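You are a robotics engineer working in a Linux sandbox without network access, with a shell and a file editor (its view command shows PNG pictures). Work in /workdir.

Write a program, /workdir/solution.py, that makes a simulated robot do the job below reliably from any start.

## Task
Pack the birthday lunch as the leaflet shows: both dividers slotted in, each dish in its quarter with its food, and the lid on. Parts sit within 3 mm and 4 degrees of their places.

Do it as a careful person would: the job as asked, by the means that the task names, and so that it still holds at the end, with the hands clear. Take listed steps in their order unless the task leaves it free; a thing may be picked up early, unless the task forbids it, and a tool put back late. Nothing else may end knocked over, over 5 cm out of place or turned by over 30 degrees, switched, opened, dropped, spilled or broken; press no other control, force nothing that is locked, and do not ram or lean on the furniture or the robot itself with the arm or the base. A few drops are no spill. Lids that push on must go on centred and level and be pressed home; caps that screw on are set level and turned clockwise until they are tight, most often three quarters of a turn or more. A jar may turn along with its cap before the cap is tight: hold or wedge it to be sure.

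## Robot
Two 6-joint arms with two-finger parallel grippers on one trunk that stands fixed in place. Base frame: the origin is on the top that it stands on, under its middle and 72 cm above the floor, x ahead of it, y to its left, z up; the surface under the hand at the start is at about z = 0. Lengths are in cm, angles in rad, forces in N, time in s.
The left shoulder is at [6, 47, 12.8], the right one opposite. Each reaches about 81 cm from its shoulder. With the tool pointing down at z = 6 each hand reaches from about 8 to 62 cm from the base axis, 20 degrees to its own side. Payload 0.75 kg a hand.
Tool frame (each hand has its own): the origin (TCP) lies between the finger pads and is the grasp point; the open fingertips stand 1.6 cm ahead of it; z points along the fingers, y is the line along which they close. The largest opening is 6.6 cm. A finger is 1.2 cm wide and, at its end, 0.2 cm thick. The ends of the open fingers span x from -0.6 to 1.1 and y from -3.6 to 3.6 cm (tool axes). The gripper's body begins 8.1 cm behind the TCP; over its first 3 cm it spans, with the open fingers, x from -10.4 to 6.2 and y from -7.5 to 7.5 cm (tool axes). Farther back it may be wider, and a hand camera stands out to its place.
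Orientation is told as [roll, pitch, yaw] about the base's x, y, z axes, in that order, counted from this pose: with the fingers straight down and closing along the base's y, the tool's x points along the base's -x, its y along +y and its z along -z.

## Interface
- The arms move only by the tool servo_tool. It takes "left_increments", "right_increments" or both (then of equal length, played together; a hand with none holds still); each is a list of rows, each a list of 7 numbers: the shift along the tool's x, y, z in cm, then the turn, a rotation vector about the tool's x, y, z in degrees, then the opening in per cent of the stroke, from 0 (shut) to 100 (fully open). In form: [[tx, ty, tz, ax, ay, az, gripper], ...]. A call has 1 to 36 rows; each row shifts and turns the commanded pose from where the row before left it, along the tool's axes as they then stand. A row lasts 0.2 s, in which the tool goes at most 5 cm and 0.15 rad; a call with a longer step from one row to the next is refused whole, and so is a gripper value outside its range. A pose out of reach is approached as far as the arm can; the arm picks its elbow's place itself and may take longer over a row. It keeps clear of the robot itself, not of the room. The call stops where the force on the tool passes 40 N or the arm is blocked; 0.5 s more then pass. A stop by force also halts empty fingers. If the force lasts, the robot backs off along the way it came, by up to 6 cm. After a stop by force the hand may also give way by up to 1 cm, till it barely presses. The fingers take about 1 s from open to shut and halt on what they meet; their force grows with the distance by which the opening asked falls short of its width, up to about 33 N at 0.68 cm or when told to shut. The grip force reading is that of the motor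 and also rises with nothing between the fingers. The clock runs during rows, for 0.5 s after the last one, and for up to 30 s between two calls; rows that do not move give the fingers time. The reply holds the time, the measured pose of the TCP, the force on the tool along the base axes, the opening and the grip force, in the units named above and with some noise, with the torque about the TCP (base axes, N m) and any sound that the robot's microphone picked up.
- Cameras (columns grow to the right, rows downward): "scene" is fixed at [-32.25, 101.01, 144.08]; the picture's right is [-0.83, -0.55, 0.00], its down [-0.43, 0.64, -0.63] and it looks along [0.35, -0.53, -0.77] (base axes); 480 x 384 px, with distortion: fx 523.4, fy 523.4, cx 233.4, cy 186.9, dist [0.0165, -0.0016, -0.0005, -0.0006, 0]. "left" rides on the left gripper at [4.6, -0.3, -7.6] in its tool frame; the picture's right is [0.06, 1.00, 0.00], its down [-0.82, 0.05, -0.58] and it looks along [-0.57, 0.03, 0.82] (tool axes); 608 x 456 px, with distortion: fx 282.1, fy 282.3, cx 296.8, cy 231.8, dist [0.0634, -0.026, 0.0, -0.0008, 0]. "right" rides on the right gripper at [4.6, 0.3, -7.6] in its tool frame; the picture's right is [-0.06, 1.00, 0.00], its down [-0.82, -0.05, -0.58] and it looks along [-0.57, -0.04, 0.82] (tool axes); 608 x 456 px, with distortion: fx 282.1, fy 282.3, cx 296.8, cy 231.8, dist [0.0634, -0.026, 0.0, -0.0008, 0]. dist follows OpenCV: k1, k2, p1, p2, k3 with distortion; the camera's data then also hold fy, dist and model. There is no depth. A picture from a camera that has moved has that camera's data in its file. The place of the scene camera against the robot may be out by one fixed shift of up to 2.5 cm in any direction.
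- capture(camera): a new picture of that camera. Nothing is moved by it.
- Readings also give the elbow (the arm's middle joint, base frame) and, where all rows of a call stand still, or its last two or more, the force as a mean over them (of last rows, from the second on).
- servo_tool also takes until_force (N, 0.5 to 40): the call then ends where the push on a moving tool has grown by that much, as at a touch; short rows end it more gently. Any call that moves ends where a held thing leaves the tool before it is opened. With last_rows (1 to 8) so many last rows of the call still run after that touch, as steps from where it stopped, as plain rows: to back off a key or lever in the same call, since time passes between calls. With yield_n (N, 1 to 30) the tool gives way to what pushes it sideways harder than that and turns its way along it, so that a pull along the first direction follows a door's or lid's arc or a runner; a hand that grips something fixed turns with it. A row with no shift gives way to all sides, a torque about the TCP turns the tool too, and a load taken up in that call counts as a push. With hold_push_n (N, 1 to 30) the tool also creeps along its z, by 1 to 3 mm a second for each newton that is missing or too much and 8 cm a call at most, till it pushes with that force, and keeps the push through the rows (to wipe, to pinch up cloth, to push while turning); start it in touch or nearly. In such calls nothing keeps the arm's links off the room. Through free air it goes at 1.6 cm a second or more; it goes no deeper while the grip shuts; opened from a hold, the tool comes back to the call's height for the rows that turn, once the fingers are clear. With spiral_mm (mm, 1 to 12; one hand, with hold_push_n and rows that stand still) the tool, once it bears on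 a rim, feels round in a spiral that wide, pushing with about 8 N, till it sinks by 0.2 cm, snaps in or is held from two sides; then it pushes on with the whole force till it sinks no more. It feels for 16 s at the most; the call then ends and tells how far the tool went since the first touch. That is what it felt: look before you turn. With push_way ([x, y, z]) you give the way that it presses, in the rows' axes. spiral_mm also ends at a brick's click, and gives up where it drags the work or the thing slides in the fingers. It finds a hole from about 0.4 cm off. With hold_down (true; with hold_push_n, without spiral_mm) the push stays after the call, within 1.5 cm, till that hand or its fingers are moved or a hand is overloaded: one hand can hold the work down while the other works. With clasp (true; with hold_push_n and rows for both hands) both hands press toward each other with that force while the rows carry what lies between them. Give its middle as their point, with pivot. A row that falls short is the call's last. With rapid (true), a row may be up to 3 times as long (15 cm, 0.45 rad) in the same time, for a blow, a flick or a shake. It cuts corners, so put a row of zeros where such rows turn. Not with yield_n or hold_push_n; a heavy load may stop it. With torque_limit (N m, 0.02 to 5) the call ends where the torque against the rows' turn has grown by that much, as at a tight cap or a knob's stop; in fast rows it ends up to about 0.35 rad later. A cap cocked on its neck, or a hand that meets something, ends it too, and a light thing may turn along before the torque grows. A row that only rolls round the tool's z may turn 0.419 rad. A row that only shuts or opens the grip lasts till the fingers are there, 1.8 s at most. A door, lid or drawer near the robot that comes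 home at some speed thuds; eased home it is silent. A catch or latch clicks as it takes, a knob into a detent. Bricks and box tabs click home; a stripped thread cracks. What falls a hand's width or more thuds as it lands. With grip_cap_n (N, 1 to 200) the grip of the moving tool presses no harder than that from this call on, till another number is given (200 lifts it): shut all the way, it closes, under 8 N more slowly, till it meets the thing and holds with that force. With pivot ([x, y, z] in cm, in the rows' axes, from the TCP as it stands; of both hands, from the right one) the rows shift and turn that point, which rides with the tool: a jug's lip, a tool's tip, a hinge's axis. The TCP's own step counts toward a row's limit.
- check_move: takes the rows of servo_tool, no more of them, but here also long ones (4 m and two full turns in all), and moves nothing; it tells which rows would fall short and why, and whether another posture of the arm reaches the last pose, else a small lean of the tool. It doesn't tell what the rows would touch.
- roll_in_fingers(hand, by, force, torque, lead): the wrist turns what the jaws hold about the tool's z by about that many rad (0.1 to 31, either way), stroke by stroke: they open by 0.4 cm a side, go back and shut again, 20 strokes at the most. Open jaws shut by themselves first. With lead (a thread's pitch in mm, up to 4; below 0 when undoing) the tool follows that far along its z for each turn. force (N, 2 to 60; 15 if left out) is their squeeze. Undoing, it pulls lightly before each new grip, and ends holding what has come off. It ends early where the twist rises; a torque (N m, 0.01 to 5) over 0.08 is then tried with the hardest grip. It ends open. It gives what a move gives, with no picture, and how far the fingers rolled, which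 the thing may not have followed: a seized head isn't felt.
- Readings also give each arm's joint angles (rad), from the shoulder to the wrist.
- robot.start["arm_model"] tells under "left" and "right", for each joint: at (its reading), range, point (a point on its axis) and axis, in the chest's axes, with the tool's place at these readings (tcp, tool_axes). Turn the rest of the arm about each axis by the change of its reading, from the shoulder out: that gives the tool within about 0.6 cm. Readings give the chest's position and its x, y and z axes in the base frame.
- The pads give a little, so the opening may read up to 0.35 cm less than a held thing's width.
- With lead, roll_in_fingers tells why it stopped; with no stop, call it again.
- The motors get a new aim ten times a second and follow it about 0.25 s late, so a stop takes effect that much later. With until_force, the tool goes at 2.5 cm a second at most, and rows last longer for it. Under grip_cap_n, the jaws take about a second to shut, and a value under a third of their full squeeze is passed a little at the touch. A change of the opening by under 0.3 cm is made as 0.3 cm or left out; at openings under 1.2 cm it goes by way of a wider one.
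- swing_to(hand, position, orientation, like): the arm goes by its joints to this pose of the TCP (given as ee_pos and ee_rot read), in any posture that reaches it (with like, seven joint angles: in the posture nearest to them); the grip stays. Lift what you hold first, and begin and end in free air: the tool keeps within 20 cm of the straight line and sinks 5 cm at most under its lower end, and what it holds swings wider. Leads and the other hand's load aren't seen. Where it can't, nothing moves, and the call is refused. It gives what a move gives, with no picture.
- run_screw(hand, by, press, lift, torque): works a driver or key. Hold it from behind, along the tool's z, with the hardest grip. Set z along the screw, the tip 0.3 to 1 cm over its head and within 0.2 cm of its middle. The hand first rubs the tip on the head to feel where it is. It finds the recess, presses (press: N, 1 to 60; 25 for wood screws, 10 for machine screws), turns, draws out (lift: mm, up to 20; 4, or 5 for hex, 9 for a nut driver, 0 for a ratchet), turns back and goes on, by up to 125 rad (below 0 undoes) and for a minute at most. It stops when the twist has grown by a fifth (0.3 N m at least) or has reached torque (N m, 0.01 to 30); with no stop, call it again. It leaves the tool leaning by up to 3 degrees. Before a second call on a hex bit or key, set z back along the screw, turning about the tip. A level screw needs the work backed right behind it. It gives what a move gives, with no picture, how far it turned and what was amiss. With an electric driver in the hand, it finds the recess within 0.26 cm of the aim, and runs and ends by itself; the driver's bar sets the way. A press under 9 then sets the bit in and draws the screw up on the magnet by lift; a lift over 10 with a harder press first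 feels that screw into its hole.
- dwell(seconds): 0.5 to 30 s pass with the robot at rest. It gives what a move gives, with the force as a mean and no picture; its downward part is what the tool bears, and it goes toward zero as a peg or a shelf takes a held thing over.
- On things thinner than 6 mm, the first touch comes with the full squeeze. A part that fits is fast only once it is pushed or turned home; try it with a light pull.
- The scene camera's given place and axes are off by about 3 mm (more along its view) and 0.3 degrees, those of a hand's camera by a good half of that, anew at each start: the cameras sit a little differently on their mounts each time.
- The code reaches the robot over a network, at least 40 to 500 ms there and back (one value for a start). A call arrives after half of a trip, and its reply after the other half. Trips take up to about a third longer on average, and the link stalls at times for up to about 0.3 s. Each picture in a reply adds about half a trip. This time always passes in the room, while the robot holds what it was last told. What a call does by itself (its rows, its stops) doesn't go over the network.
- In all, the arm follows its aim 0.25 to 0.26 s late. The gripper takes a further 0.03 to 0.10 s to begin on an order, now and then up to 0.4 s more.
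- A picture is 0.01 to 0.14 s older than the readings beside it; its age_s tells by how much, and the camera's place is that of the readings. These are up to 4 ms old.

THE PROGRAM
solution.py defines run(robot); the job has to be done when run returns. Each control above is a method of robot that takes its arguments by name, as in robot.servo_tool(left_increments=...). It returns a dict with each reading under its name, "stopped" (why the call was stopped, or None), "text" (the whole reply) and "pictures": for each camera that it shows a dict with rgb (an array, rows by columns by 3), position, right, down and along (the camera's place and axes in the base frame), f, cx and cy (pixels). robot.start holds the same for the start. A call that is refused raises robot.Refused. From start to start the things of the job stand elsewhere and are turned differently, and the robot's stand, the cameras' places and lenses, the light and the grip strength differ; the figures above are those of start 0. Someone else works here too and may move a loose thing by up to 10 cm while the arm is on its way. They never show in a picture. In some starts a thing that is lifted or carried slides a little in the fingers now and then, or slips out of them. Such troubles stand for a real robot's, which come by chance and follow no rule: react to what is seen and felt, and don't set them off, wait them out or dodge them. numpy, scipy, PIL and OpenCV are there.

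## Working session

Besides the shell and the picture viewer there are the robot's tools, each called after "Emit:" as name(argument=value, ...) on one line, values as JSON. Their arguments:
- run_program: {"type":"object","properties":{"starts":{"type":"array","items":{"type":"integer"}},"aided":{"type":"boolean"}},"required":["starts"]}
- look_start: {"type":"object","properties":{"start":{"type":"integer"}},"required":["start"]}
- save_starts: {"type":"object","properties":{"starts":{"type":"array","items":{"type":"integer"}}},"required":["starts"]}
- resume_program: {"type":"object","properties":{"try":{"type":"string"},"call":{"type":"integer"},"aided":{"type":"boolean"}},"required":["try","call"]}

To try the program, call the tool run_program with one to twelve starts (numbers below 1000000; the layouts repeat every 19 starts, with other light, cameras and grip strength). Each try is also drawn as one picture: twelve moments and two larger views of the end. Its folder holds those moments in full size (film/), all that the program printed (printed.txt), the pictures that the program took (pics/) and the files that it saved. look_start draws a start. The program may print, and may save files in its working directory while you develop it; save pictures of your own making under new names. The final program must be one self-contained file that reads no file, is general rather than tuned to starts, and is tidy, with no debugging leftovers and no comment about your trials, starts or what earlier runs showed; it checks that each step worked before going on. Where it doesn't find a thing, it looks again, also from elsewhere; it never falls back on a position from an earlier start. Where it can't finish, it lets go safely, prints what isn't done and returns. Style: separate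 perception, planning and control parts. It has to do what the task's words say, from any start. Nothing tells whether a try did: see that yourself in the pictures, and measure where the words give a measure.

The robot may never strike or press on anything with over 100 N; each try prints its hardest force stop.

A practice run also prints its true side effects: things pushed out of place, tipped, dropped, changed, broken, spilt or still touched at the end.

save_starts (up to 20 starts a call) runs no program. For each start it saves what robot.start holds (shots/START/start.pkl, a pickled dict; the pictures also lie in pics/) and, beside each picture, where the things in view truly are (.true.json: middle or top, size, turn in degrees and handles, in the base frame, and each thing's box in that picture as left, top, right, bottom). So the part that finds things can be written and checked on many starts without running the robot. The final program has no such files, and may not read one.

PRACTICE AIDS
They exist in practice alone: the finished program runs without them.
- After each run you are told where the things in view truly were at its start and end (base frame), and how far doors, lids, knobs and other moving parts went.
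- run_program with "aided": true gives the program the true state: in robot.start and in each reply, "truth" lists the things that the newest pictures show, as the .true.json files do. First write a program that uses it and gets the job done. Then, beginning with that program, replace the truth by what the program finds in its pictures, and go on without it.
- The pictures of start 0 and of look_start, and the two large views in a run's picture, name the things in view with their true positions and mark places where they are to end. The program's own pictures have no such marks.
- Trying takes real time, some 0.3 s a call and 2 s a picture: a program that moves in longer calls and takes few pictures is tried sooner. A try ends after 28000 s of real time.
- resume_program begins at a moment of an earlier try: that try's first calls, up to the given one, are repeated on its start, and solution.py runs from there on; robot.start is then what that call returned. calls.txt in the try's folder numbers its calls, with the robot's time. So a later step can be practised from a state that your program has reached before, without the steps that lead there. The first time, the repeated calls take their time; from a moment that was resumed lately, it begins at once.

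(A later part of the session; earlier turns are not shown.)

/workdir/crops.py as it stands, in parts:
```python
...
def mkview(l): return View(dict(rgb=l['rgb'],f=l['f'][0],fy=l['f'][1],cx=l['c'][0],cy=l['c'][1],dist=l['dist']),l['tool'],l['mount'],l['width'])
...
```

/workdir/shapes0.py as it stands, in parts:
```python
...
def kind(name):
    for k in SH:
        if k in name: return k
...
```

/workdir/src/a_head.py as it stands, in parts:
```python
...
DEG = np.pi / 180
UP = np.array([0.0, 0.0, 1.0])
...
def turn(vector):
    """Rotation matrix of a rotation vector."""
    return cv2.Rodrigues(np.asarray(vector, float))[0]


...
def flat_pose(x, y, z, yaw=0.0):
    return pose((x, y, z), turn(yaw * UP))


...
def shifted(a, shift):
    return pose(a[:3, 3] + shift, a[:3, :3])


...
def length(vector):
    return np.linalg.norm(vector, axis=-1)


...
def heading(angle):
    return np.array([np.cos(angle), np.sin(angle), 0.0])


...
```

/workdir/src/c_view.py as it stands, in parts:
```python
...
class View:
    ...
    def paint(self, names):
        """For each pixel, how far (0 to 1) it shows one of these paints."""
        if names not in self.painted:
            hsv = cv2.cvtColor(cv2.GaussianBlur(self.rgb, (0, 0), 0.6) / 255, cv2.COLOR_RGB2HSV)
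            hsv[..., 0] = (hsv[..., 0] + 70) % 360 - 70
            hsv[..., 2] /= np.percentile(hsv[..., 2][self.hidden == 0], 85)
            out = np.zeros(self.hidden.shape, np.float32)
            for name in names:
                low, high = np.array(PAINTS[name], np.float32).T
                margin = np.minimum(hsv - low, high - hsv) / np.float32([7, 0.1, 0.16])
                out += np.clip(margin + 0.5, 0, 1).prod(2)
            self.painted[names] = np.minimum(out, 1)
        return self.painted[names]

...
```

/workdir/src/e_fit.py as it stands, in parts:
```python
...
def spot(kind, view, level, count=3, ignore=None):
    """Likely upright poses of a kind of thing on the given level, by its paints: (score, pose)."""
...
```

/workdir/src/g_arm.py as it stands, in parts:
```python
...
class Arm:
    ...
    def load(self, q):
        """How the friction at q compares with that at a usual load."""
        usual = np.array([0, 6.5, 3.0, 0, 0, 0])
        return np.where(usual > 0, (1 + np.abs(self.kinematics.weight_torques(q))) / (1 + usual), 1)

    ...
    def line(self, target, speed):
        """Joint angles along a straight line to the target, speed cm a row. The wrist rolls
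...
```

```bash
cd /workdir && cat dev_common.py e5.py crops.py t_spot.py; cat fitshape.py | head -80; ls runs runs/009* | head -60; cat shots/0/pics/*scene*.true.json | head -150
```

```text
import pickle
np.set_printoptions(precision=2,suppress=True,linewidth=200)
LOG=[]
def truth_pose(t): return flat_pose(t['centre'][0],t['centre'][1],t['foot_top_z'][0],t['yaw']*DEG)
def keep(view,tag,**k): LOG.append(dict(tag=tag,rgb=view.rgb.astype(np.uint8),f=view.focal,c=view.centre,dist=view.dist,tool=view.tool.copy(),mount=view.mount.copy(),width=view.width,**k))
def aim_camera(arm,point,dist,yaw,pitch,ray=(-.35,0,.94)):
    R=hand_axes(yaw*DEG,pitch*DEG); cam=np.array(point)-dist*R@unit(np.array(ray)); return pose(cam-R@arm.mount[:3,3],R)
def setup(robot,hands=('left','right')):
    st=robot.start; kin={h:Kinematics(st['arm_model'][h],np.array(st['chest position'])) for h in ('left','right')}; cal=Calibration(kin)
    tr={}
    for t in st['truth']: tr[t['name']+('2' if t['name'] in tr else '')]=t
    C=truth_pose(tr['lacquer lunch case']); cal.loosen_case(0,0,C); cal.spread[cal.CASE,cal.CASE]=np.diag([.05,.05,.005])**2
    arms={h:Arm(robot,h,cal) for h in kin}
    for h,sg in (('left',1),('right',-1)):
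        a=arms[h]; a.synchronise(); a.move(pose((25,35*sg,22),hand_axes(0)),rest=2); v=a.look(); a.mount=measure_mount([v])
    for h in hands:
        a=arms[h]; sg=1 if h=='left' else -1
        for i,(yaw,pitch,d) in enumerate(((-20*sg,10,20),(-70*sg,0,20),(0,15,16))):
            T=aim_camera(a,C[:3,3]+[0,0,5.5],d,yaw,pitch)
            while a.kinematics.stretch(T)>57.5: T=shifted(T,[-.3,sg*1,0])
            a.move(T,rest=1); v=a.look(); r=cal.fit_rim(h,a.q,v,(45,30,18,10,5,3)); keep(v,"case",hand=h); r[0]<.8 and print(h,r)
        a.move(pose((25,35*sg,22),hand_axes(0)))
    return arms,cal,tr
class Proxy:
    def __init__(s,robot): s.r=robot; s.start=robot.start; s.Refused=robot.Refused; s.n=0; s.f=open('texts.txt','w'); s.truth=None
    def __getattr__(s,name):
        def call(**k):
            out=getattr(s.r,name)(**k); s.n+=1
            if out.get('truth'): s.truth=out['truth']
            lines=[l for l in out['text'].split('\n') if not l.startswith(('left_','right_','chest','time'))]
            h='left' if 'left_increments' in k or k.get('hand')=='left' else 'right'
            s.f.write(f"{s.n} {name} {h} t={out.get('time')} pos={out.get(h+'_ee_pos')} F={out.get(h+'_ft_force')} w={out.get(h+'_grip_width')} ff={out.get(h+'_finger_force')} | {' '.join(lines)[:300]}\n"); s.f.flush()
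            return out
        return call
def run(robot):
    robot=Proxy(robot); arms,cal,tr=setup(robot); C=cal.case; cy=C[1,3]
    def ok(a,T):
        if a.kinematics.stretch(T)>58 or length((a.kinematics.wrist(T)-a.kinematics.shoulder)[:2])<14: return False
        try: return a.kinematics.room(a.kinematics.posture(T))>0.1
        except Trouble: return False
    def shot(a,name,T):
        if not ok(a,T): print('skip',name); return
        z=max(T[2,3],a.tool[2,3],10); j=[]
        if z-a.tool[2,3]>1: a.move(raised(a.tool,z-a.tool[2,3]),4.5)
        if z-T[2,3]>1: a.move(raised(T,z-T[2,3]),4.5)
        a.move(T,4.5,rest=1); v=a.look(); keep(v,name,truth=robot.truth,hand=a.hand)
    try:
        a=arms['left']
        for x,y in ((14,28),(28,30),(40,32)):
            shot(a,'survey',aim_camera(a,(x,min(cy+y,38) if x>20 else min(cy+y,24),2),33,0,(30-x)*.5,(-.24,0,.97)))
        for name in [n for n in tr if 'dish' in n or n[:5] in('grill','omele','simme','mould')]:
            t=tr[name]; yaw=wrap(t['yaw']+90,180)-90
            shot(a,name,pose(np.array(t['centre'])*[1,1,0]+[0,0,t['foot_top_z'][1]+4],hand_axes(yaw*DEG)))
        a.move(raised(a.tool,8),4.5); a.move(pose((25,40,22),hand_axes(0)),4.5); a=arms['right']
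        shot(a,'survey',aim_camera(a,(30,max(cy-28,-40),2),33,0,0,(-.24,0,.97)))
        for name in ('long divider','short divider','lacquer lid'):
            t=tr[name]
            shot(a,name,pose(np.array(t['centre'])*[1,1,0]+[0,0,t['foot_top_z'][1]+5],hand_axes(t['yaw']*DEG)))
        a.move(raised(a.tool,10),4.5)
        shot(a,'leaflet',pose((33,min(cy,0),20),hand_axes(0,-25*DEG)))
    finally:
        pickle.dump((tr,LOG),open('log.pkl','wb'))
import sys,pickle
for f in 'a_head b_job c_view d_calib e_fit'.split(): exec(open(f'/workdir/src/{f}.py').read())
np.set_printoptions(precision=2,suppress=True,linewidth=200)
def mkview(l): return View(dict(rgb=l['rgb'],f=l['f'][0],fy=l['f'][1],cx=l['c'][0],cy=l['c'][1],dist=l['dist']),l['tool'],l['mount'],l['width'])
def tpose(t): return flat_pose(t['centre'][0],t['centre'][1],t['foot_top_z'][0],t['yaw']*DEG)
def crop(v,p,r=3.0,size=300,img=None):
    c=v.project(np.array(p,float)); R=r*282/length(v.eye-p)*1.05; s=size/2/R
    M=np.array([[-s,0,size/2+s*c[0]],[0,-s,size/2+s*c[1]]])
    return cv2.warpAffine((v.rgb if img is None else img).astype(np.uint8),M,(size,size),flags=cv2.INTER_CUBIC),M
def sheet(ims,out,cols):
    h=max(i.shape[0] for i in ims); w=max(i.shape[1] for i in ims)
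    W=np.zeros((h*((len(ims)+cols-1)//cols),w*min(cols,len(ims)),3),np.uint8)
    for i,im in enumerate(ims): W[(i//cols)*h:(i//cols)*h+im.shape[0],(i%cols)*w:(i%cols)*w+im.shape[1]]=im
    cv2.imwrite(out,W[...,::-1])
if __name__=='__main__':
    tr,L=pickle.load(open(sys.argv[1],'rb')); ims=[]
    for i in eval(sys.argv[2]):
        l=L[i]; t=tr[l['tag']]; im,_=crop(mkview(l),t['centre'],max(t['size'])*.72); cv2.putText(im,str(i),(3,14),0,.5,(255,255,0)); ims.append(im)
    sheet(ims,'tmp/m.png',5)
from crops import *
import glob,time
K={'long divider':divider('long divider',11.33,(0,2.0)),'short divider':divider('short divider',9.12,(2.05,3.97)),'blue oblong dish':oblong_dish('blue','blue'),'green oblong dish':oblong_dish('green','jade'),'white round dish':round_dish('white','white'),'pink round dish':round_dish('pink','pink'),'grilled salmon piece':salmon(),'omelette slice':omelette(),'simmered pumpkin piece':pumpkin(),'moulded rice':rice(),'lacquer lid':lid(),'lacquer lunch case':CASE}
if __name__=='__main__':
  from collections import defaultdict
  good=defaultdict(list); bad=defaultdict(list)
  for d in sorted(glob.glob('runs/009_*')):
    if d.endswith('22'): continue
    tr,L=pickle.load(open(d+'/log.pkl','rb'))
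    for i,l in enumerate(L):
        if l['tag']!='survey': continue
        v=mkview(l)
        for n,k in K.items():
            lev=0.8 if 'divider' in n else 0 if 'lac' in n else .6
            ts=[t for t in l['truth'] if t['name']==n] or [t for t in tr.values() if t['name']==n]
            for s,T in spot(k,v,lev,3):
                if s<.2: continue
                f=fit(k,[v],T,(1,1,.4,.03,.03,.3),(6,4,3,2,2))
                e=min(length(T[:2,3]-t['centre'][:2]) for t in ts); e2=min(length(f.place[:2,3]-t['centre'][:2]) for t in ts)
                (good if min(e,e2)<1.5 else bad)[n].append((s,f.score,f.extent,e2,int(d[-2:]),i,*f.place[:2,3]))
  for n in K:
    g=np.array(good[n]); b=np.array(bad[n]).reshape(-1,8)
    print(n,len(g),'spot',np.percentile(g[:,0],[0,25,50]),'fit',np.percentile(g[:,1],[0,25,50]),'err',np.percentile(g[:,3],[50,90,100]),'| bad',len(b)); 
    for r in b[np.argsort(-b[:,0]*b[:,1])[:2]]: print('     ',r)
from shapes0 import *
PAINT={'blue':'blue','green':'jade','white':'white','pink':'pink','rice':'white'}
SH['ricetop']=(dict(R=1.97,r=.97,h=2.85,T=0.), lambda R,r,h,T:[loft0([(R-r)*heading(k*72*DEG+T*.1)[:2]],[(h,r)]) for k in range(5)]+[loft0([(0,0)],[(h,1.)],8)])
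SH['rice']=(dict(R=2.,r=1.0,h=2.9,u=.2), lambda R,r,h,u:[loft0([(R-r)*heading(k*72*DEG)[:2]],[(0,r-u),(u,r),(h-.15,r),(h,r-.1)]) for k in range(5)]+[loft0([(0,0)],[(0,1.),(h,1.)],8)])
SH['round']=(dict(r=2.95,z=2.77),SH['round'][1]); SH['oblong']=(dict(a=4.8,b=2.9,r=.65,z=1.92),lambda a,b,r,z:[loft0(corners(a-r,b-r),[(z,r)])])
loft0=loft
import glob
def data(k):
    out=[]
    runs=['007_start11','008_start11'] + ([] if k in('salmon','omelette','pumpkin','rice','ricetop') else ['009_start19','009_start21','009_start28','009_start34','009_start23'])
    for r in runs:
        tr,L=pickle.load(open(f'runs/{r}/log.pkl','rb'))
        for n,t in tr.items():
            if kind(n)!={'handle':'lid','ricetop':'rice'}.get(k,k) or 'stand' in n or ('pink' in n and r in('007_start11','009_start21')): continue
            vs=[mkview(l) for l in L if l['tag']==n or (l['tag']=='survey' or k in('long','short') and 'divid' in l['tag']) and length(l['tool'][:3,3]-t['centre'])<36]
            for v in vs: v.name=n
            vs=[v for v in vs if length(v.eye-t['centre'])<22]
            if vs: out.append((tpose(t),vs))
    return out
def run(k,fix=()):
    d,f=SH[k]; names=[n for n in d if n not in fix]; p=dict(d); D=data(k); views=[(i,v) for i,(T,vs) in enumerate(D) for v in vs]
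    X=np.zeros(len(names)+6*len(D)+3*len(views)); sig=np.r_[[.25]*len(names),np.tile([.25,.25,.06,.003,.003,.008 if k!='round' else 1e-4],len(D)),[.04]*3*len(views)]
    for it,reach in enumerate((6,5,4,3,2,2,1.5,1.5,1.5)):
        p={**d,**{n:d[n]+X[j] for j,n in enumerate(names)}}; J=[];R=[];ims=[]
        for m,(i,v) in enumerate(views):
            o=len(names)+6*i; o2=len(names)+6*len(D)+3*m; T=shifted(nudged(D[i][0],X[o:o+6]),X[o2:o2+3])
            P,nm,off,mer,_,_=patch_edges(v,T,Patch(tuple(c for a,c in PAINT.items() if a in v.name and k!='rice'),f(**p)),min(reach,3.5) if k=='rice' else reach,None); px=v.project(P); g=mer>.05
            j=np.zeros((len(P),len(X))); j[:,o:o+6]=edge_jacobian(v,P,nm,T[:3,3]); j[:,o2:o2+3]=j[:,o:o+3]
            for a,n in enumerate(names):
                _,px2,nm2=silhouette(v,T,f(**{**p,n:p[n]+.02}),.7); near=np.argmin(length(px[:,None]-px2)+8*length(nm[:,None]-nm2),1); j[:,a]=np.clip(((px2[near]-px)*nm2[near]).sum(1)/.02,-60,60)
            J.append(j[g]);R.append(off[g])
            if it==8 and len(ims)<15:
                im,M=crop(v,apply(T,np.vstack(f(**p)).mean(0)),np.ptp(np.vstack(f(**p)),axis=0).max()*.7)
                for q,oo,gg in zip(px@M[:,:2].T+M[:,2],off,g): cv2.circle(im,(int(q[0]*8),int(q[1]*8)),7,(255,0,255) if gg and abs(oo)>.7 else (0,255,255) if gg else (0,0,0),-1,16,3)
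                ims.append(im)
        J=np.vstack(J);R=np.concatenate(R);c=np.zeros(len(X))
        for s in np.geomspace(reach,max(reach/4,.6),5):
            w=robust(R-J@c,s)/1.5**2; c=np.linalg.solve((J.T*w)@J+np.diag(sig**-2.),(J.T*w)@R-X/sig**2)
        X+=c
    print(k,{n:round(float(p[n]),3) for n in p},'med',np.median(np.abs(R)).round(2),'in',(np.abs(R)<.7).mean().round(2),len(views)); print('  pose',X[len(names):len(names)+6*len(D)].reshape(-1,6)[:3]*[1,1,1,57,57,57])
    sheet(ims,f'tmp/fit_{k}.png',5)
if __name__=='__main__':
    for k in sys.argv[1:]: run(k)
runs:
002_start0
003_start1
004_start11
004_start16
004_start5
005_start11
006_start11
007_start11
008_start11
009_start19
009_start20
009_start21
009_start22
009_start23
009_start26
009_start27
009_start28
009_start29
009_start31
009_start33
009_start34
010_start0

runs/009_start19:
calls.txt
film
film.png
log.pkl
pics
printed.txt
solution.py
texts.txt

runs/009_start20:
calls.txt
film
film.png
log.pkl
pics
printed.txt
solution.py
texts.txt

runs/009_start21:
calls.txt
film
film.png
log.pkl
pics
printed.txt
solution.py
texts.txt

runs/009_start22:
calls.txt
film
film.png
log.pkl
pics
{"time_s": 0.0, "things": [{"name": "lacquer lunch case", "centre": [27.2, -3.6, 2.8], "size": [24.0, 19.6, 5.5], "yaw": -88.0, "tilt": 0, "foot_top_z": [0.0, 5.5], "box": [220, 141, 296, 217]}, {"name": "long divider", "centre": [29.5, -20.0, 2.8], "size": [22.7, 0.5, 4.0], "yaw": 0.0, "tilt": 0, "foot_top_z": [0.8, 4.8], "box": [247, 131, 301, 163]}, {"name": "short divider", "centre": [29.5, -24.4, 2.8], "size": [18.3, 0.5, 4.0], "yaw": 0.0, "tilt": 0, "foot_top_z": [0.8, 4.8], "box": [258, 127, 301, 154]}, {"name": "blue oblong dish", "centre": [44.2, 35.3, 1.8], "size": [9.6, 5.8, 2.0], "yaw": -102.0, "tilt": 0, "foot_top_z":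 [0.8, 2.8], "box": [131, 218, 163, 246]}, {"name": "green oblong dish", "centre": [41.6, 23.1, 1.8], "size": [9.6, 5.8, 2.0], "yaw": -102.0, "tilt": 0, "foot_top_z": [0.8, 2.8], "box": [161, 198, 192, 224]}, {"name": "white round dish", "centre": [35.4, 33.1, 2.2], "size": [5.9, 5.6, 2.8], "yaw": -102.0, "tilt": 0, "foot_top_z": [0.8, 3.6], "box": [163, 230, 182, 248]}, {"name": "pink round dish", "centre": [32.8, 20.8, 2.2], "size": [5.9, 5.6, 2.8], "yaw": -102.0, "tilt": 0, "foot_top_z": [0.8, 3.6], "box": [192, 209, 198, 225]}, {"name": "grilled salmon piece", "centre": [25.5, 39.8, 1.8], "size": [6.5, 3.1, 2.0], "yaw": -102.0, "tilt": 0, "foot_top_z": [0.8, 2.8], "box": [176, 261, 194, 280]}, {"name": "omelette slice", "centre": [22.4, 39.8, 2.0], "size": [2.8, 3.8, 2.4], "yaw": 169.0, "tilt": 0, "foot_top_z": [0.8, 3.2], "box": [186, 268, 200, 283]}, {"name": "omelette slice", "centre": [19.3, 25.5, 2.0], "size": [2.8, 3.8, 2.4], "yaw": 138.0, "tilt": 0, "foot_top_z": [0.8, 3.2], "box": [229, 241, 233, 252]}, {"name": "simmered pumpkin piece", "centre": [32.0, 41.5, 2.3], "size": [3.0, 3.0, 2.9], "yaw": -102.0, "tilt": 0, "foot_top_z": [0.8, 3.7], "box": [158, 257, 171, 270]}, {"name": "moulded rice", "centre": [26.6, 31.4, 2.4], "size": [3.9, 3.7, 3.2], "yaw": -156.0, "tilt": 0, "foot_top_z": [0.8, 4.0], "box": [192, 241, 204, 256]}, {"name": "lacquer lid", "centre": [30.5, -38.5, 1.5], "size": [24.0, 19.6, 3.0], "yaw": 0.0, "tilt": 0, "foot_top_z": [0.0, 3.0], "box": [257, 96, 333, 149]}, {"name": "divider stand", "centre": [29.5, -22.2, 1.0], "size": [24.0, 7.0, 2.0], "yaw": 0.0, "tilt": 0, "foot_top_z": [0.0, 2.0], "box": [244, 130, 309, 167]}, {"name": "birthday lunch leaflet", "centre": [56.2, -1.8, 13.3], "size": [42.0, 19.3, 26.5], "yaw": -92.0, "tilt": 0,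 "foot_top_z": [0.0, 26.5], "box": [127, 61, 239, 199]}, {"name": "cypress serving board", "centre": [33.0, 29.5, 0.4], "size": [29.0, 27.0, 0.8], "yaw": -102.0, "tilt": 0, "foot_top_z": [0.0, 0.8], "box": [125, 191, 246, 294]}]}
```

View /workdir/start0/pics/000_scene.png

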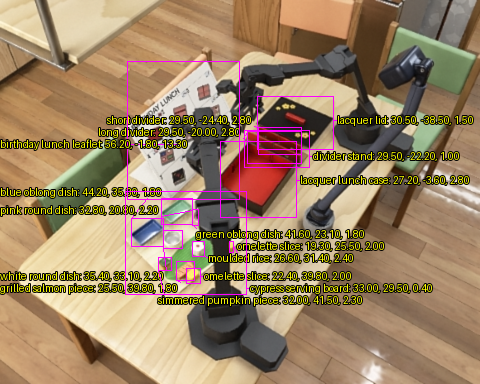

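```bash
cd /workdir && ls tmp | head -80; ls runs/010_start0/pics runs/009_start19/pics; cat runs/009_start19/printed.txt | head -60; cat leaf.py | head -40
```

```text
a.py
all.txt
chk.py
fit_handle.png
fit_lid.png
fit_long.png
fit_oblong.png
fit_omelette.png
fit_pumpkin.png
fit_rice.png
fit_ricetop.png
fit_round.png
fit_salmon.png
fit_short.png
left_a.png
left_b.png
m.png
ov_p5.png
ov_p6.png
pnp.pkl
right_a.png
right_b.png
scenes_a.png
scenes_b.png
sil.py
sr_p4.png
sr_p5.png
sr_p6.png
runs/009_start19/pics:
000_left.json
000_left.png
000_right.json
000_right.png
000_scene.json
000_scene.png
003_left.json
003_left.png
007_right.json
007_right.png
009_left.json
009_left.png
012_left.json
012_left.png
014_left.json
014_left.png
018_right.json
018_right.png
021_right.json
021_right.png
023_right.json
023_right.png
028_left.json
028_left.png
031_left.json
031_left.png
033_left.json
033_left.png
037_left.json
037_left.png
042_left.json
042_left.png
046_left.json
046_left.png
051_left.json
051_left.png
056_left.json
056_left.png
061_left.json
061_left.png
065_left.json
065_left.png
071_left.json
071_left.png
075_left.json
075_left.png
082_right.json
082_right.png
085_right.json
085_right.png
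088_right.json
088_right.png
091_right.json
091_right.png
096_right.json
096_right.png

runs/010_start0/pics:
000_left.json
000_left.png
000_right.json
000_right.png
000_scene.json
000_scene.png
import cv2,numpy as np
from scipy.optimize import least_squares
from scipy.ndimage import map_coordinates
def rrect(a,b,r,z,c=(0,0),n=8):
    P=[]
    for k,(sx,sy) in enumerate(((1,1),(-1,1),(-1,-1),(1,-1))):
        for t in np.linspace(0,np.pi/2,n)+k*np.pi/2: P.append([c[0]+sx*(a-r)+r*np.cos(t),c[1]+sy*(b-r)+r*np.sin(t),z])
    return np.array(P)
X=np.array([[-12,9.8,5.5],[12,9.8,5.5],[12,-9.8,5.5],[-12,-9.8,5.5],[-12,-9.8,0],[12,-9.8,0],[12,9.8,0]])
U={'p6':[[338,235],[1072,410],[908,903],[146,740],[153,838],[913,1001],[1082,508]],
   'p5':[[263,132],[994,320],[823,806],[63,632],[68,729],[827,905],[1002,418]]}
def proj(P,X):
    q=np.c_[X,np.ones(len(X))]@np.r_[P,1].reshape(3,4).T; return q[:,:2]/q[:,2:]
def back(P,u,z):
    M=np.r_[P,1].reshape(3,4); H=np.c_[M[:,0],M[:,1],M[:,2]*z+M[:,3]]; q=np.linalg.solve(H,[u[0],u[1],1]); return (q[:2]/q[2]).round(2)
for tag in U:
    im=cv2.imread(f'tmp/sr_{tag}.png'); u=np.array(U[tag],float)
    s=least_squares(lambda P:(proj(P,X)-u).ravel(),np.array([30,8,0,600,7,-25,-18,650,0,0,0.]),x_scale='jac'); P=s.x
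    print(tag,np.abs(s.fun).max())
    if tag=='p6':
        for n,uu,z in (('salmon mid',(487,453),2.7),('om1',(701,752),3.1),('om2',(826,782),3.1),('white rim',(846,532),3.3),('pink rim',(395,690),3.3),('cross',(622,590),4.5),('longL',(275,512),4.5),('shortfar',(700,360),4.5),('floor corner',(355,344),0.5),('inner',(347,255),5.5)): print(n,back(P,uu,z))
    else:
        for n,uu,z in (('white rim',(767,434),3.3),('pink rim',(315,580),3.3)): print(n,back(P,uu,z))
    qx,qy=5.8,4.7
    shapes=[rrect(4.8,2.9,.6,2.5,(-qx,qy)),rrect(4.8,2.9,.6,2.5,(qx,-qy)),rrect(2.8,2.8,2.8,3.3,(qx,qy)),rrect(2.8,2.8,2.8,3.3,(-qx,-qy)),rrect(11.35,.25,0,4.5),rrect(.25,9.15,0,4.5),rrect(12,9.8,0,5.5),rrect(11.4,9.2,0,5.5)]
    if tag=='p6': shapes+=[rrect(3.25,1.55,.6,2.7,(-qx,qy)),rrect(1.4,1.9,.9,3.1,(qx-2,-qy)),rrect(1.4,1.9,.9,3.1,(qx+2,-qy))]
    for S in shapes: cv2.polylines(im,[(proj(P,S)*16).astype(np.int32)],True,(255,0,0),1,cv2.LINE_AA,4)
    cv2.imwrite(f'tmp/ov_{tag}.png',cv2.resize(im[200:1020,120:1110],None,fx=1.4,fy=1.4,interpolation=cv2.INTER_CUBIC) if tag=='p6' else im)
```

View /workdir/tmp/sr_p6.png

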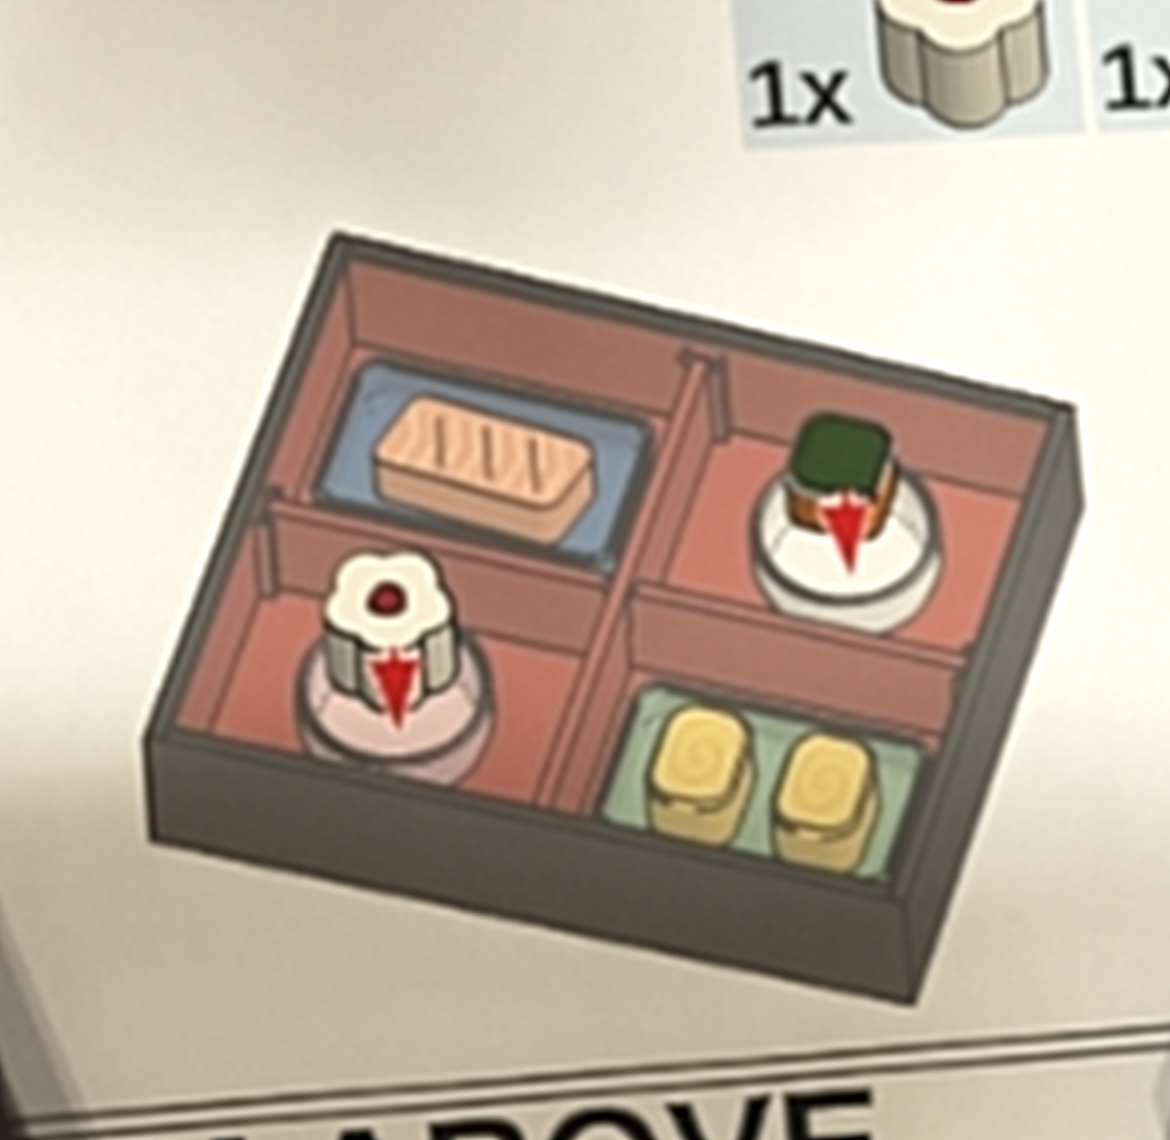

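```bash
cd /workdir && python3 -c "
import cv2,numpy as np
fs=['009_left','014_left','028_left','031_left','033_left','082_right','085_right','091_right','096_right']
ims=[cv2.resize(cv2.rotate(cv2.imread(f'runs/009_start19/pics/{f}.png'),cv2.ROTATE_180),None,fx=.8,fy=.8,interpolation=cv2.INTER_AREA) for f in fs]
cv2.imwrite('tmp/m.png',np.vstack([np.hstack(ims[i:i+3]) for i in (0,3,6)]))"
```

```text
(no output)
```

View /workdir/tmp/m.png

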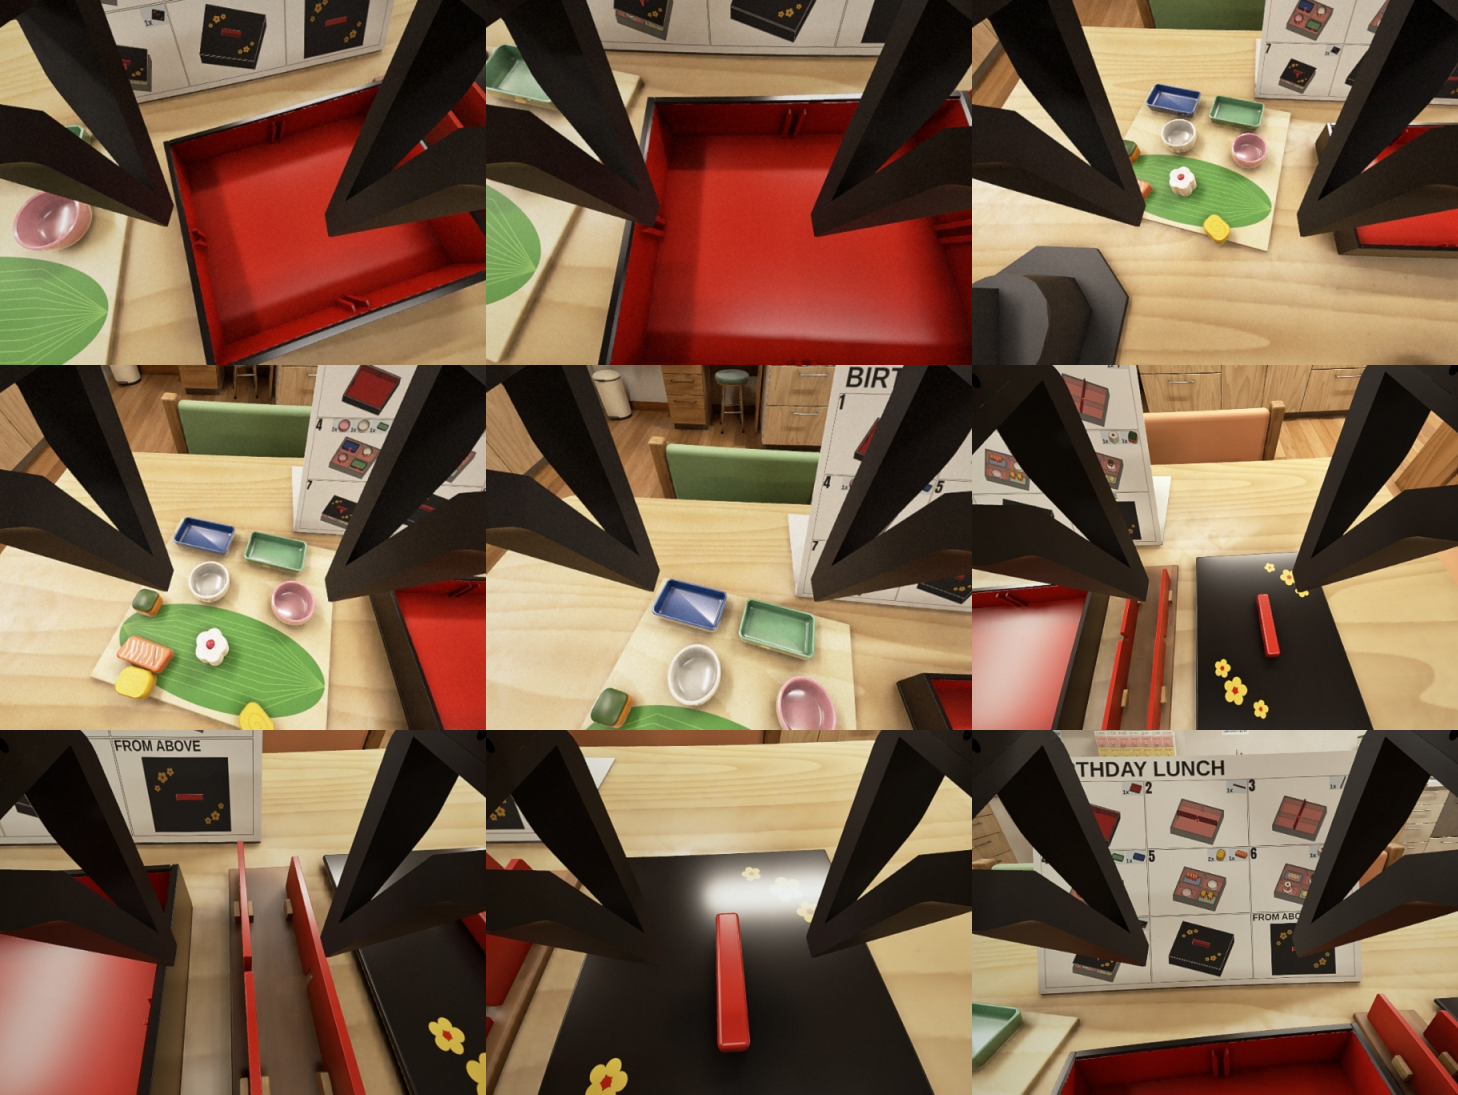

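```bash
cd /workdir && cat > src/b_job.py <<'EOF'
# =====================================================================================
# The job: what the things look like, how they can be held, and where the leaflet puts them
# =====================================================================================

CASE_OUTER = (12.0, 9.8)
CASE_INNER = (11.42, 9.22)
CASE_HEIGHT = 5.5
CASE_FLOOR = 0.5
BOARD_HEIGHT = 0.8
FOOD_SQUEEZE = 4.0
FULL_SQUEEZE = 200.0

# Ranges of hue (degrees), saturation and brightness (against the picture's bright parts),
# and how softly the range of saturation ends.
PAINTS = {
    "red": ((-14, 17), (0.52, 2), (0.12, 9), 0.1),
    "pink": ((-45, 13), (0.11, 0.54), (0.3, 9), 0.1),
    "salmon": ((10, 28), (0.33, 2), (0.3, 9), 0.1),
    "orange": ((22, 38), (0.6, 2), (0.25, 9), 0.1),
    "yellow": ((36, 66), (0.48, 2), (0.3, 9), 0.1),
    "skin": ((55, 115), (0.14, 0.62), (0.12, 0.6), 0.1),
    "jade": ((97, 170), (0.1, 0.45), (0.2, 9), 0.1),
    "blue": ((190, 260), (0.14, 2), (0.15, 9), 0.1),
    "white": ((-99, 399), (-1, 0.19), (0.45, 9), 0.22),
    "black": ((-99, 399), (-1, 2), (-1, 0.33), 0.1),
}


def loft(centres, levels, steps=24):
    """A convex body. At each level (z, radius) its outline keeps that radius round the centres."""
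    ring = np.array([heading(angle)[:2] for angle in np.arange(steps) * 2 * np.pi / steps])
    points = []
    for z, radius in levels:
        cloud = (np.array(centres)[:, None] + radius * ring).reshape(-1, 2)
        outline = cloud[cv2.convexHull(cloud.astype(np.float32), returnPoints=False)[:, 0]]
        points.append(np.c_[outline, np.full(len(outline), z)])
    return np.vstack(points)


def corners(x, y):
    return [(x, y), (-x, y), (-x, -y), (x, -y)]


def block(xs, half_width, zs):
    return np.array(list(itertools.product(xs, (-half_width, half_width), zs)), float)


@dataclass
class Patch:
    """A part of a thing that shows in some paints, as a union of convex pieces."""
    paints: tuple
    pieces: list
    on_top: bool = False


@dataclass
class Solid:
    """A prism with rounded corners that the hand must not touch; with a wall, it is hollow."""
    half: tuple
    top: float
    radius: float = 0.0
    wall: float = 0.0
    yaw: float = 0.0

    def distance(self, points):
        points = points @ turn(self.yaw * UP) if self.yaw else points
        x, y = (np.abs(points[..., k]) - self.half[k] + self.radius for k in (0, 1))
        aside = box_distance(x, y) - self.radius
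        if self.wall:
            aside = np.abs(aside + self.wall / 2) - self.wall / 2
        return box_distance(aside, np.abs(points[..., 2] - self.top / 2) - self.top / 2)


def box_distance(a, b):
    return np.hypot(np.maximum(a, 0), np.maximum(b, 0)) + np.minimum(np.maximum(a, b), 0)


@dataclass
class Grip:
    """Where the pads go (in the thing's frame), and the heading of their closing line."""
    point: tuple
    closing: float
    width: float
    cost: float = 0.0


@dataclass(eq=False)
class Kind:
    name: str
    patches: list
    solids: list
    grips: list
    period: float              # the turn after which its outline repeats; 0 for a round thing
    squeeze: float = FULL_SQUEEZE
    marks: np.ndarray = None   # points on the lines of its top, which tell its front from its back
    mark_shade: float = 0.0    # +1 for light lines, -1 for dark ones

    @property
    def height(self):
        return max(solid.top for solid in self.solids)

    @property
    def middle(self):
        return np.array([0, 0, self.height / 2])

    @property
    def radius(self):
        return max(length(np.subtract(solid.half, solid.radius)) + solid.radius for solid in self.solids)

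    @property
    def is_food(self):
        return self.squeeze < FULL_SQUEEZE

    @property
    def box(self):
        (x, y), top = self.solids[0].half, self.height
        return block((-x, x), y, (0, top))


def food_grips(faces, heights):
    """Grips across some pairs of faces (heading, width); the first of the heights is the best."""
    return [Grip((0, 0, z), closing * DEG, width, 0.5 * rank)
            for closing, width in faces for rank, z in enumerate(heights)]


def divider(name, half, bridge, offsets):
    pieces = [block((-half, -0.32), 0.245, (0, 3.97)), block((0.32, half), 0.245, (0, 3.97)),
              block((-half, half), 0.245, bridge)]
    grips = [Grip((side * x, 0, 2.7), 90 * DEG, 0.5, 0.3 * x) for x in offsets for side in (1, -1)]
    return Kind(name, [Patch(("red",), pieces)], [Solid((half, 0.25), 4.0)], grips, np.pi)


def oblong_dish(name, paint):
    rim = loft(corners(4.01, 2.13), [(2.0, 0.75)])
    solids = [Solid((4.8, 2.9), 2.0, 0.6, 0.3), Solid((4.8, 2.9), 0.3, 0.6)]
    grips = [Grip((0, side * 2.75, 1.7), 90 * DEG, 0.3) for side in (1, -1)]
    return Kind(name, [Patch((paint,), [rim])], solids, grips, np.pi)


def round_dish(name, paint):
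    rim = loft([(0, 0)], [(2.8, 2.96)], 48)
    solids = [Solid((2.95, 2.95), 2.8, 2.95, 0.3), Solid((2.6, 2.6), 0.4, 2.6)]
    grips = [Grip((0, 0, 2.2), closing * DEG, 5.75) for closing in range(0, 180, 15)]
    return Kind(name, [Patch((paint,), [rim])], solids, grips, 0.0)


def salmon():
    centres = [(2.71, 0.74), (-2.22, 1.02), (-2.71, -0.74), (2.22, -1.02)]
    body = loft(centres, [(0, 0.2), (0.1, 0.44), (0.34, 0.54), (1.81, 0.54), (1.94, 0.48), (2, 0.35)])
    chevron = np.vstack([np.linspace((0, 1.05, 2), (0.42, 0, 2), 6), np.linspace((0.42, 0, 2), (0.22, -1.05, 2), 6)])
    marks = np.vstack([chevron + (0.69 * k - 2.7, 0, 0) for k in range(8)])
    return Kind("salmon", [Patch(("salmon",), [body])], [Solid((3.2, 1.42), 2.0, 0.5, yaw=-3.2 * DEG)],
                food_grips([(86.8, 2.85)], (1.3, 1.55)), np.pi, FOOD_SQUEEZE, marks, 1.0)


def omelette():
    body = loft(corners(0.41, 0.91), [(0, 0.76), (0.28, 1.0), (2.26, 1.0), (2.4, 0.93)])
    spiral = np.array([(1.2 - 0.00158 * angle) * heading(angle * DEG) * (1, 1.36, 0) + 2.4 * UP
                       for angle in range(0, 560, 8)])
    return Kind("omelette", [Patch(("yellow",), [body])], [Solid((1.41, 1.91), 2.4, 0.9)],
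                food_grips([(0, 2.82), (90, 3.82)], (1.5, 1.9)), np.pi, FOOD_SQUEEZE, spiral, -1.0)


def pumpkin():
    centres = corners(0.675, 0.675)
    skin = np.vstack([loft(centres, [(2.2, 0.84), (2.72, 0.77)]), loft([(0, 0)], [(2.9, 0.6)], 8)])
    body = np.vstack([loft(centres, [(0, 0.46), (0.5, 0.84)]), skin])
    patches = [Patch(("orange", "skin"), [body]), Patch(("skin",), [skin])]
    return Kind("pumpkin", patches, [Solid((1.51, 1.51), 2.9, 0.8)],
                food_grips([(0, 3.02), (90, 3.02)], (1.6, 2.0)), np.pi / 2, FOOD_SQUEEZE)


def rice():
    lobes = [[0.97 * heading(k * 72 * DEG)[:2]] for k in range(5)]
    top = [loft(lobe, [(3.2, 1.0)]) for lobe in lobes] + [loft([(0, 0)], [(3.2, 1.0)], 8)]
    body = [loft(lobe, [(0, 0.7), (0.34, 1.03), (3.07, 1.03), (3.22, 0.93)]) for lobe in lobes]
    plum = loft([(0, 0)], [(3.2, 0.55), (3.38, 0.45), (3.5, 0.2)], 12)
    patches = [Patch(("white",), top, True), Patch(("red",), [plum], True),
               Patch((), body + [loft([(0, 0)], [(0, 1.0), (3.2, 1.0)], 8)])]
    return Kind("rice", patches, [Solid((1.95, 1.95), 3.2, 1.95)],
                food_grips([(18 + 36 * k, 3.7) for k in range(5)], (2.4, 2.7)), 72 * DEG, FOOD_SQUEEZE)


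def lid():
    plate = block((-11.96, 11.96), 9.77, (0.75, 1.2))
    handle = loft(corners(3.58, 0.59), [(1.3, 0.2), (2.8, 0.2), (3.0, 0.03)], 12)
    solids = [Solid(CASE_OUTER, 1.2), Solid((3.8, 0.8), 3.0)]
    return Kind("lid", [Patch(("black",), [plate]), Patch(("red",), [handle])], solids,
                [Grip((0, 0, 2.2), 90 * DEG, 1.6)], np.pi)


CASE = Kind("case", [Patch(("red",), [block((-CASE_INNER[0], CASE_INNER[0]), CASE_INNER[1], (CASE_HEIGHT,))])],
            [Solid(CASE_OUTER, CASE_HEIGHT, 0, 0.58), Solid(CASE_OUTER, CASE_FLOOR)], [], np.pi)


@dataclass(eq=False)
class Thing:
    kind: Kind
    goal: np.ndarray            # its pose in the case's frame, by the leaflet
    dish: "Thing" = None        # what it stands on
    place: np.ndarray = None    # where it was last seen lying loose
    trust: float = 0.0          # how well that was borne out, 0 to 1
    packed: np.ndarray = None   # its pose in the case's frame, once it is in

    @property
    def name(self):
        return self.kind.name


def leaflet_steps():
    """The things in the leaflet's order. The case's x runs to the reader's right, its y away."""
    def in_quarter(kind, right, back):
        return Thing(kind, flat_pose(5.82 * right, 4.72 * back, CASE_FLOOR))

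    def on(dish, kind, x=0.0):
        return Thing(kind, shifted(dish.goal, (x, 0, dish.kind.solids[1].top)), dish)

    long = Thing(divider("long divider", 11.33, (0, 2.0), (1.5,)), flat_pose(0, 0, CASE_FLOOR))
    short = Thing(divider("short divider", 9.12, (2.05, 3.97), (2.2, 3.2)), flat_pose(0, 0, CASE_FLOOR, 90 * DEG))
    pink = in_quarter(round_dish("pink dish", "pink"), -1, -1)
    white = in_quarter(round_dish("white dish", "white"), 1, 1)
    green = in_quarter(oblong_dish("green dish", "jade"), 1, -1)
    blue = in_quarter(oblong_dish("blue dish", "blue"), -1, 1)
    slice_kind = omelette()
    return [long, short, pink, white, green, blue,
            on(green, slice_kind, 2.0), on(green, slice_kind, -2.0), on(blue, salmon()),
            on(pink, rice()), on(white, pumpkin()), Thing(lid(), flat_pose(0, 0, CASE_HEIGHT - 0.75))]


EOF
python3 - <<'EOF'
import re
p='/workdir/src/c_view.py'; s=open(p).read()
s=s.replace("""                low, high = np.array(PAINTS[name], np.float32).T
                margin = np.minimum(hsv - low, high - hsv) / np.float32([7, 0.1, 0.16])
""","""                *ranges, softness = PAINTS[name]
                low, high = np.array(ranges, np.float32).T
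                margin = np.minimum(hsv - low, high - hsv) / np.float32([7, softness, 0.16])
""")
open(p,'w').write(s)
EOF
cat > t_spot.py <<'EOF'
from crops import *
import glob,time
TH=leaflet_steps()
NAMES={'long divider':'long divider','short divider':'short divider','blue dish':'blue oblong dish','green dish':'green oblong dish','white dish':'white round dish','pink dish':'pink round dish','salmon':'grilled salmon piece','omelette':'omelette slice','pumpkin':'simmered pumpkin piece','rice':'moulded rice','lid':'lacquer lid'}
K={NAMES[t.name]:t.kind for t in TH}; K['lacquer lunch case']=CASE
if __name__=='__main__':
  from collections import defaultdict
  good=defaultdict(list); bad=defaultdict(list); t0=time.time(); nv=0
  for d in sorted(glob.glob('runs/009_*')):
    if d.endswith('22'): continue
    tr,L=pickle.load(open(d+'/log.pkl','rb'))
    for i,l in enumerate(L):
        if l['tag']!='survey': continue
        v=mkview(l); nv+=1
        for n,k in K.items():
            lev=0.8 if 'divider' in n else 0 if 'lac' in n else .6
            ts=[t for t in l['truth'] if t['name']==n] or [t for t in tr.values() if t['name']==n]
            for s,T in spot(k,v,lev,3):
                if s<.2: continue
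                f=fit(k,[v],T,(1,1,.4,.03,.03,.3),(6,4,3,2,2))
                e=min(length(T[:2,3]-t['centre'][:2]) for t in ts); e2=min(length(f.place[:2,3]-t['centre'][:2]) for t in ts)
                (good if min(e,e2)<1.5 else bad)[n].append((s,f.score,f.extent,e2,int(d[-2:]),i,*f.place[:2,3]))
  print('per view',(time.time()-t0)/nv)
  for n in K:
    g=np.array(good[n]); b=np.array(bad[n]).reshape(-1,8)
    print(n,len(g),'spot',np.percentile(g[:,0],[0,25,50]),'fit',np.percentile(g[:,1],[0,25,50]),'err',np.percentile(g[:,3],[50,90,100]),'| bad',len(b)); 
    for r in b[np.argsort(-b[:,0]*b[:,1])[:2]]: print('     ',r)
EOF
python3 t_spot.py
```

```text
per view 0.7093393968981366
long divider 9 spot [0.54 0.56 0.68] fit [0.74 0.8  0.81] err [0.18 0.46 0.73] | bad 93
      [  0.77   0.85 172.     5.12  26.    18.    27.23 -29.6 ]
      [  0.72   0.82 175.     4.82  19.    18.    27.41 -24.35]
short divider 10 spot [0.61 0.75 0.78] fit [0.84 0.87 0.88] err [0.2  0.67 0.84] | bad 102
      [  0.88   0.81 168.     4.27  23.    18.    30.96 -25.39]
      [  0.86   0.79 161.     4.97  34.    18.    31.64 -24.92]
pink round dish 49 spot [0.2  0.29 0.71] fit [0.26 0.45 0.74] err [0.26 0.94 1.28] | bad 66
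      [ 0.45  0.42 43.   20.61 31.   18.   32.61 -4.81]
      [  0.48   0.38  57.    28.11  31.    18.    32.2  -12.3 ]
white round dish 32 spot [0.53 0.59 0.71] fit [0.76 0.83 0.87] err [0.19 0.45 0.71] | bad 97
      [ 0.54  0.45 56.   19.19 20.    6.   47.3   3.04]
      [ 0.55  0.43 55.   40.27 27.    6.   47.38  9.65]
green oblong dish 42 spot [0.35 0.7  0.83] fit [0.33 0.81 0.87] err [0.44 1.3  1.48] | bad 57
      [ 0.45  0.73 66.    1.55 33.    7.   41.5  16.56]
      [ 0.51  0.63 84.    1.51 23.    6.   41.67 19.61]
blue oblong dish 40 spot [0.3  0.66 0.89] fit [0.5  0.9  0.92] err [0.31 1.33 1.46] | bad 57
      [ 0.53  0.66 85.    1.55 31.    6.   43.87 28.79]
      [ 0.52  0.64 85.    1.78 21.    6.   43.92 28.54]
omelette slice 31 spot [0.3  0.58 0.87] fit [0.37 0.71 0.78] err [0.26 0.49 1.28] | bad 84
      [ 0.48  0.33 41.   18.95 34.    8.   33.96 41.63]
      [  0.57   0.26  35.    60.57  31.    18.    24.11 -37.9 ]
grilled salmon piece 17 spot [0.21 0.42 0.57] fit [0.65 0.79 0.85] err [0.24 0.47 0.54] | bad 98
      [  0.53   0.49  54.    64.89  28.    18.    38.47 -28.78]
      [  0.46   0.54  53.    64.44  31.    18.    38.42 -26.66]
moulded rice 21 spot [0.4  0.48 0.5 ] fit [0.72 0.86 0.88] err [0.18 0.51 0.52] | bad 108
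      [ 0.27  0.46 94.    7.38 23.    6.   33.66 27.88]
      [ 0.26  0.45 97.    7.59 34.    6.   33.97 27.86]
simmered pumpkin piece 22 spot [0.23 0.3  0.45] fit [0.44 0.61 0.65] err [0.46 0.79 0.93] | bad 90
      [ 0.63  0.45 68.    6.02 33.    6.   27.26 19.14]
      [ 0.61  0.43 66.    6.43 33.    7.   27.7  19.11]
lacquer lid 10 spot [0.69 0.74 0.76] fit [0.73 0.75 0.77] err [0.35 0.52 0.69] | bad 107
      [  0.61   0.67 196.     3.06  23.    18.    27.46 -43.89]
      [  0.59   0.66 198.     2.88  34.    18.    27.62 -43.58]
lacquer lunch case 9 spot [0.22 0.24 0.24] fit [0.64 0.91 0.92] err [0.25 0.94 0.99] | bad 37
      [ 0.3   0.96 73.    4.12 28.    7.   24.97 -2.2 ]
      [  0.57   0.5  174.     2.3   27.     6.    28.02  17.3 ]
```

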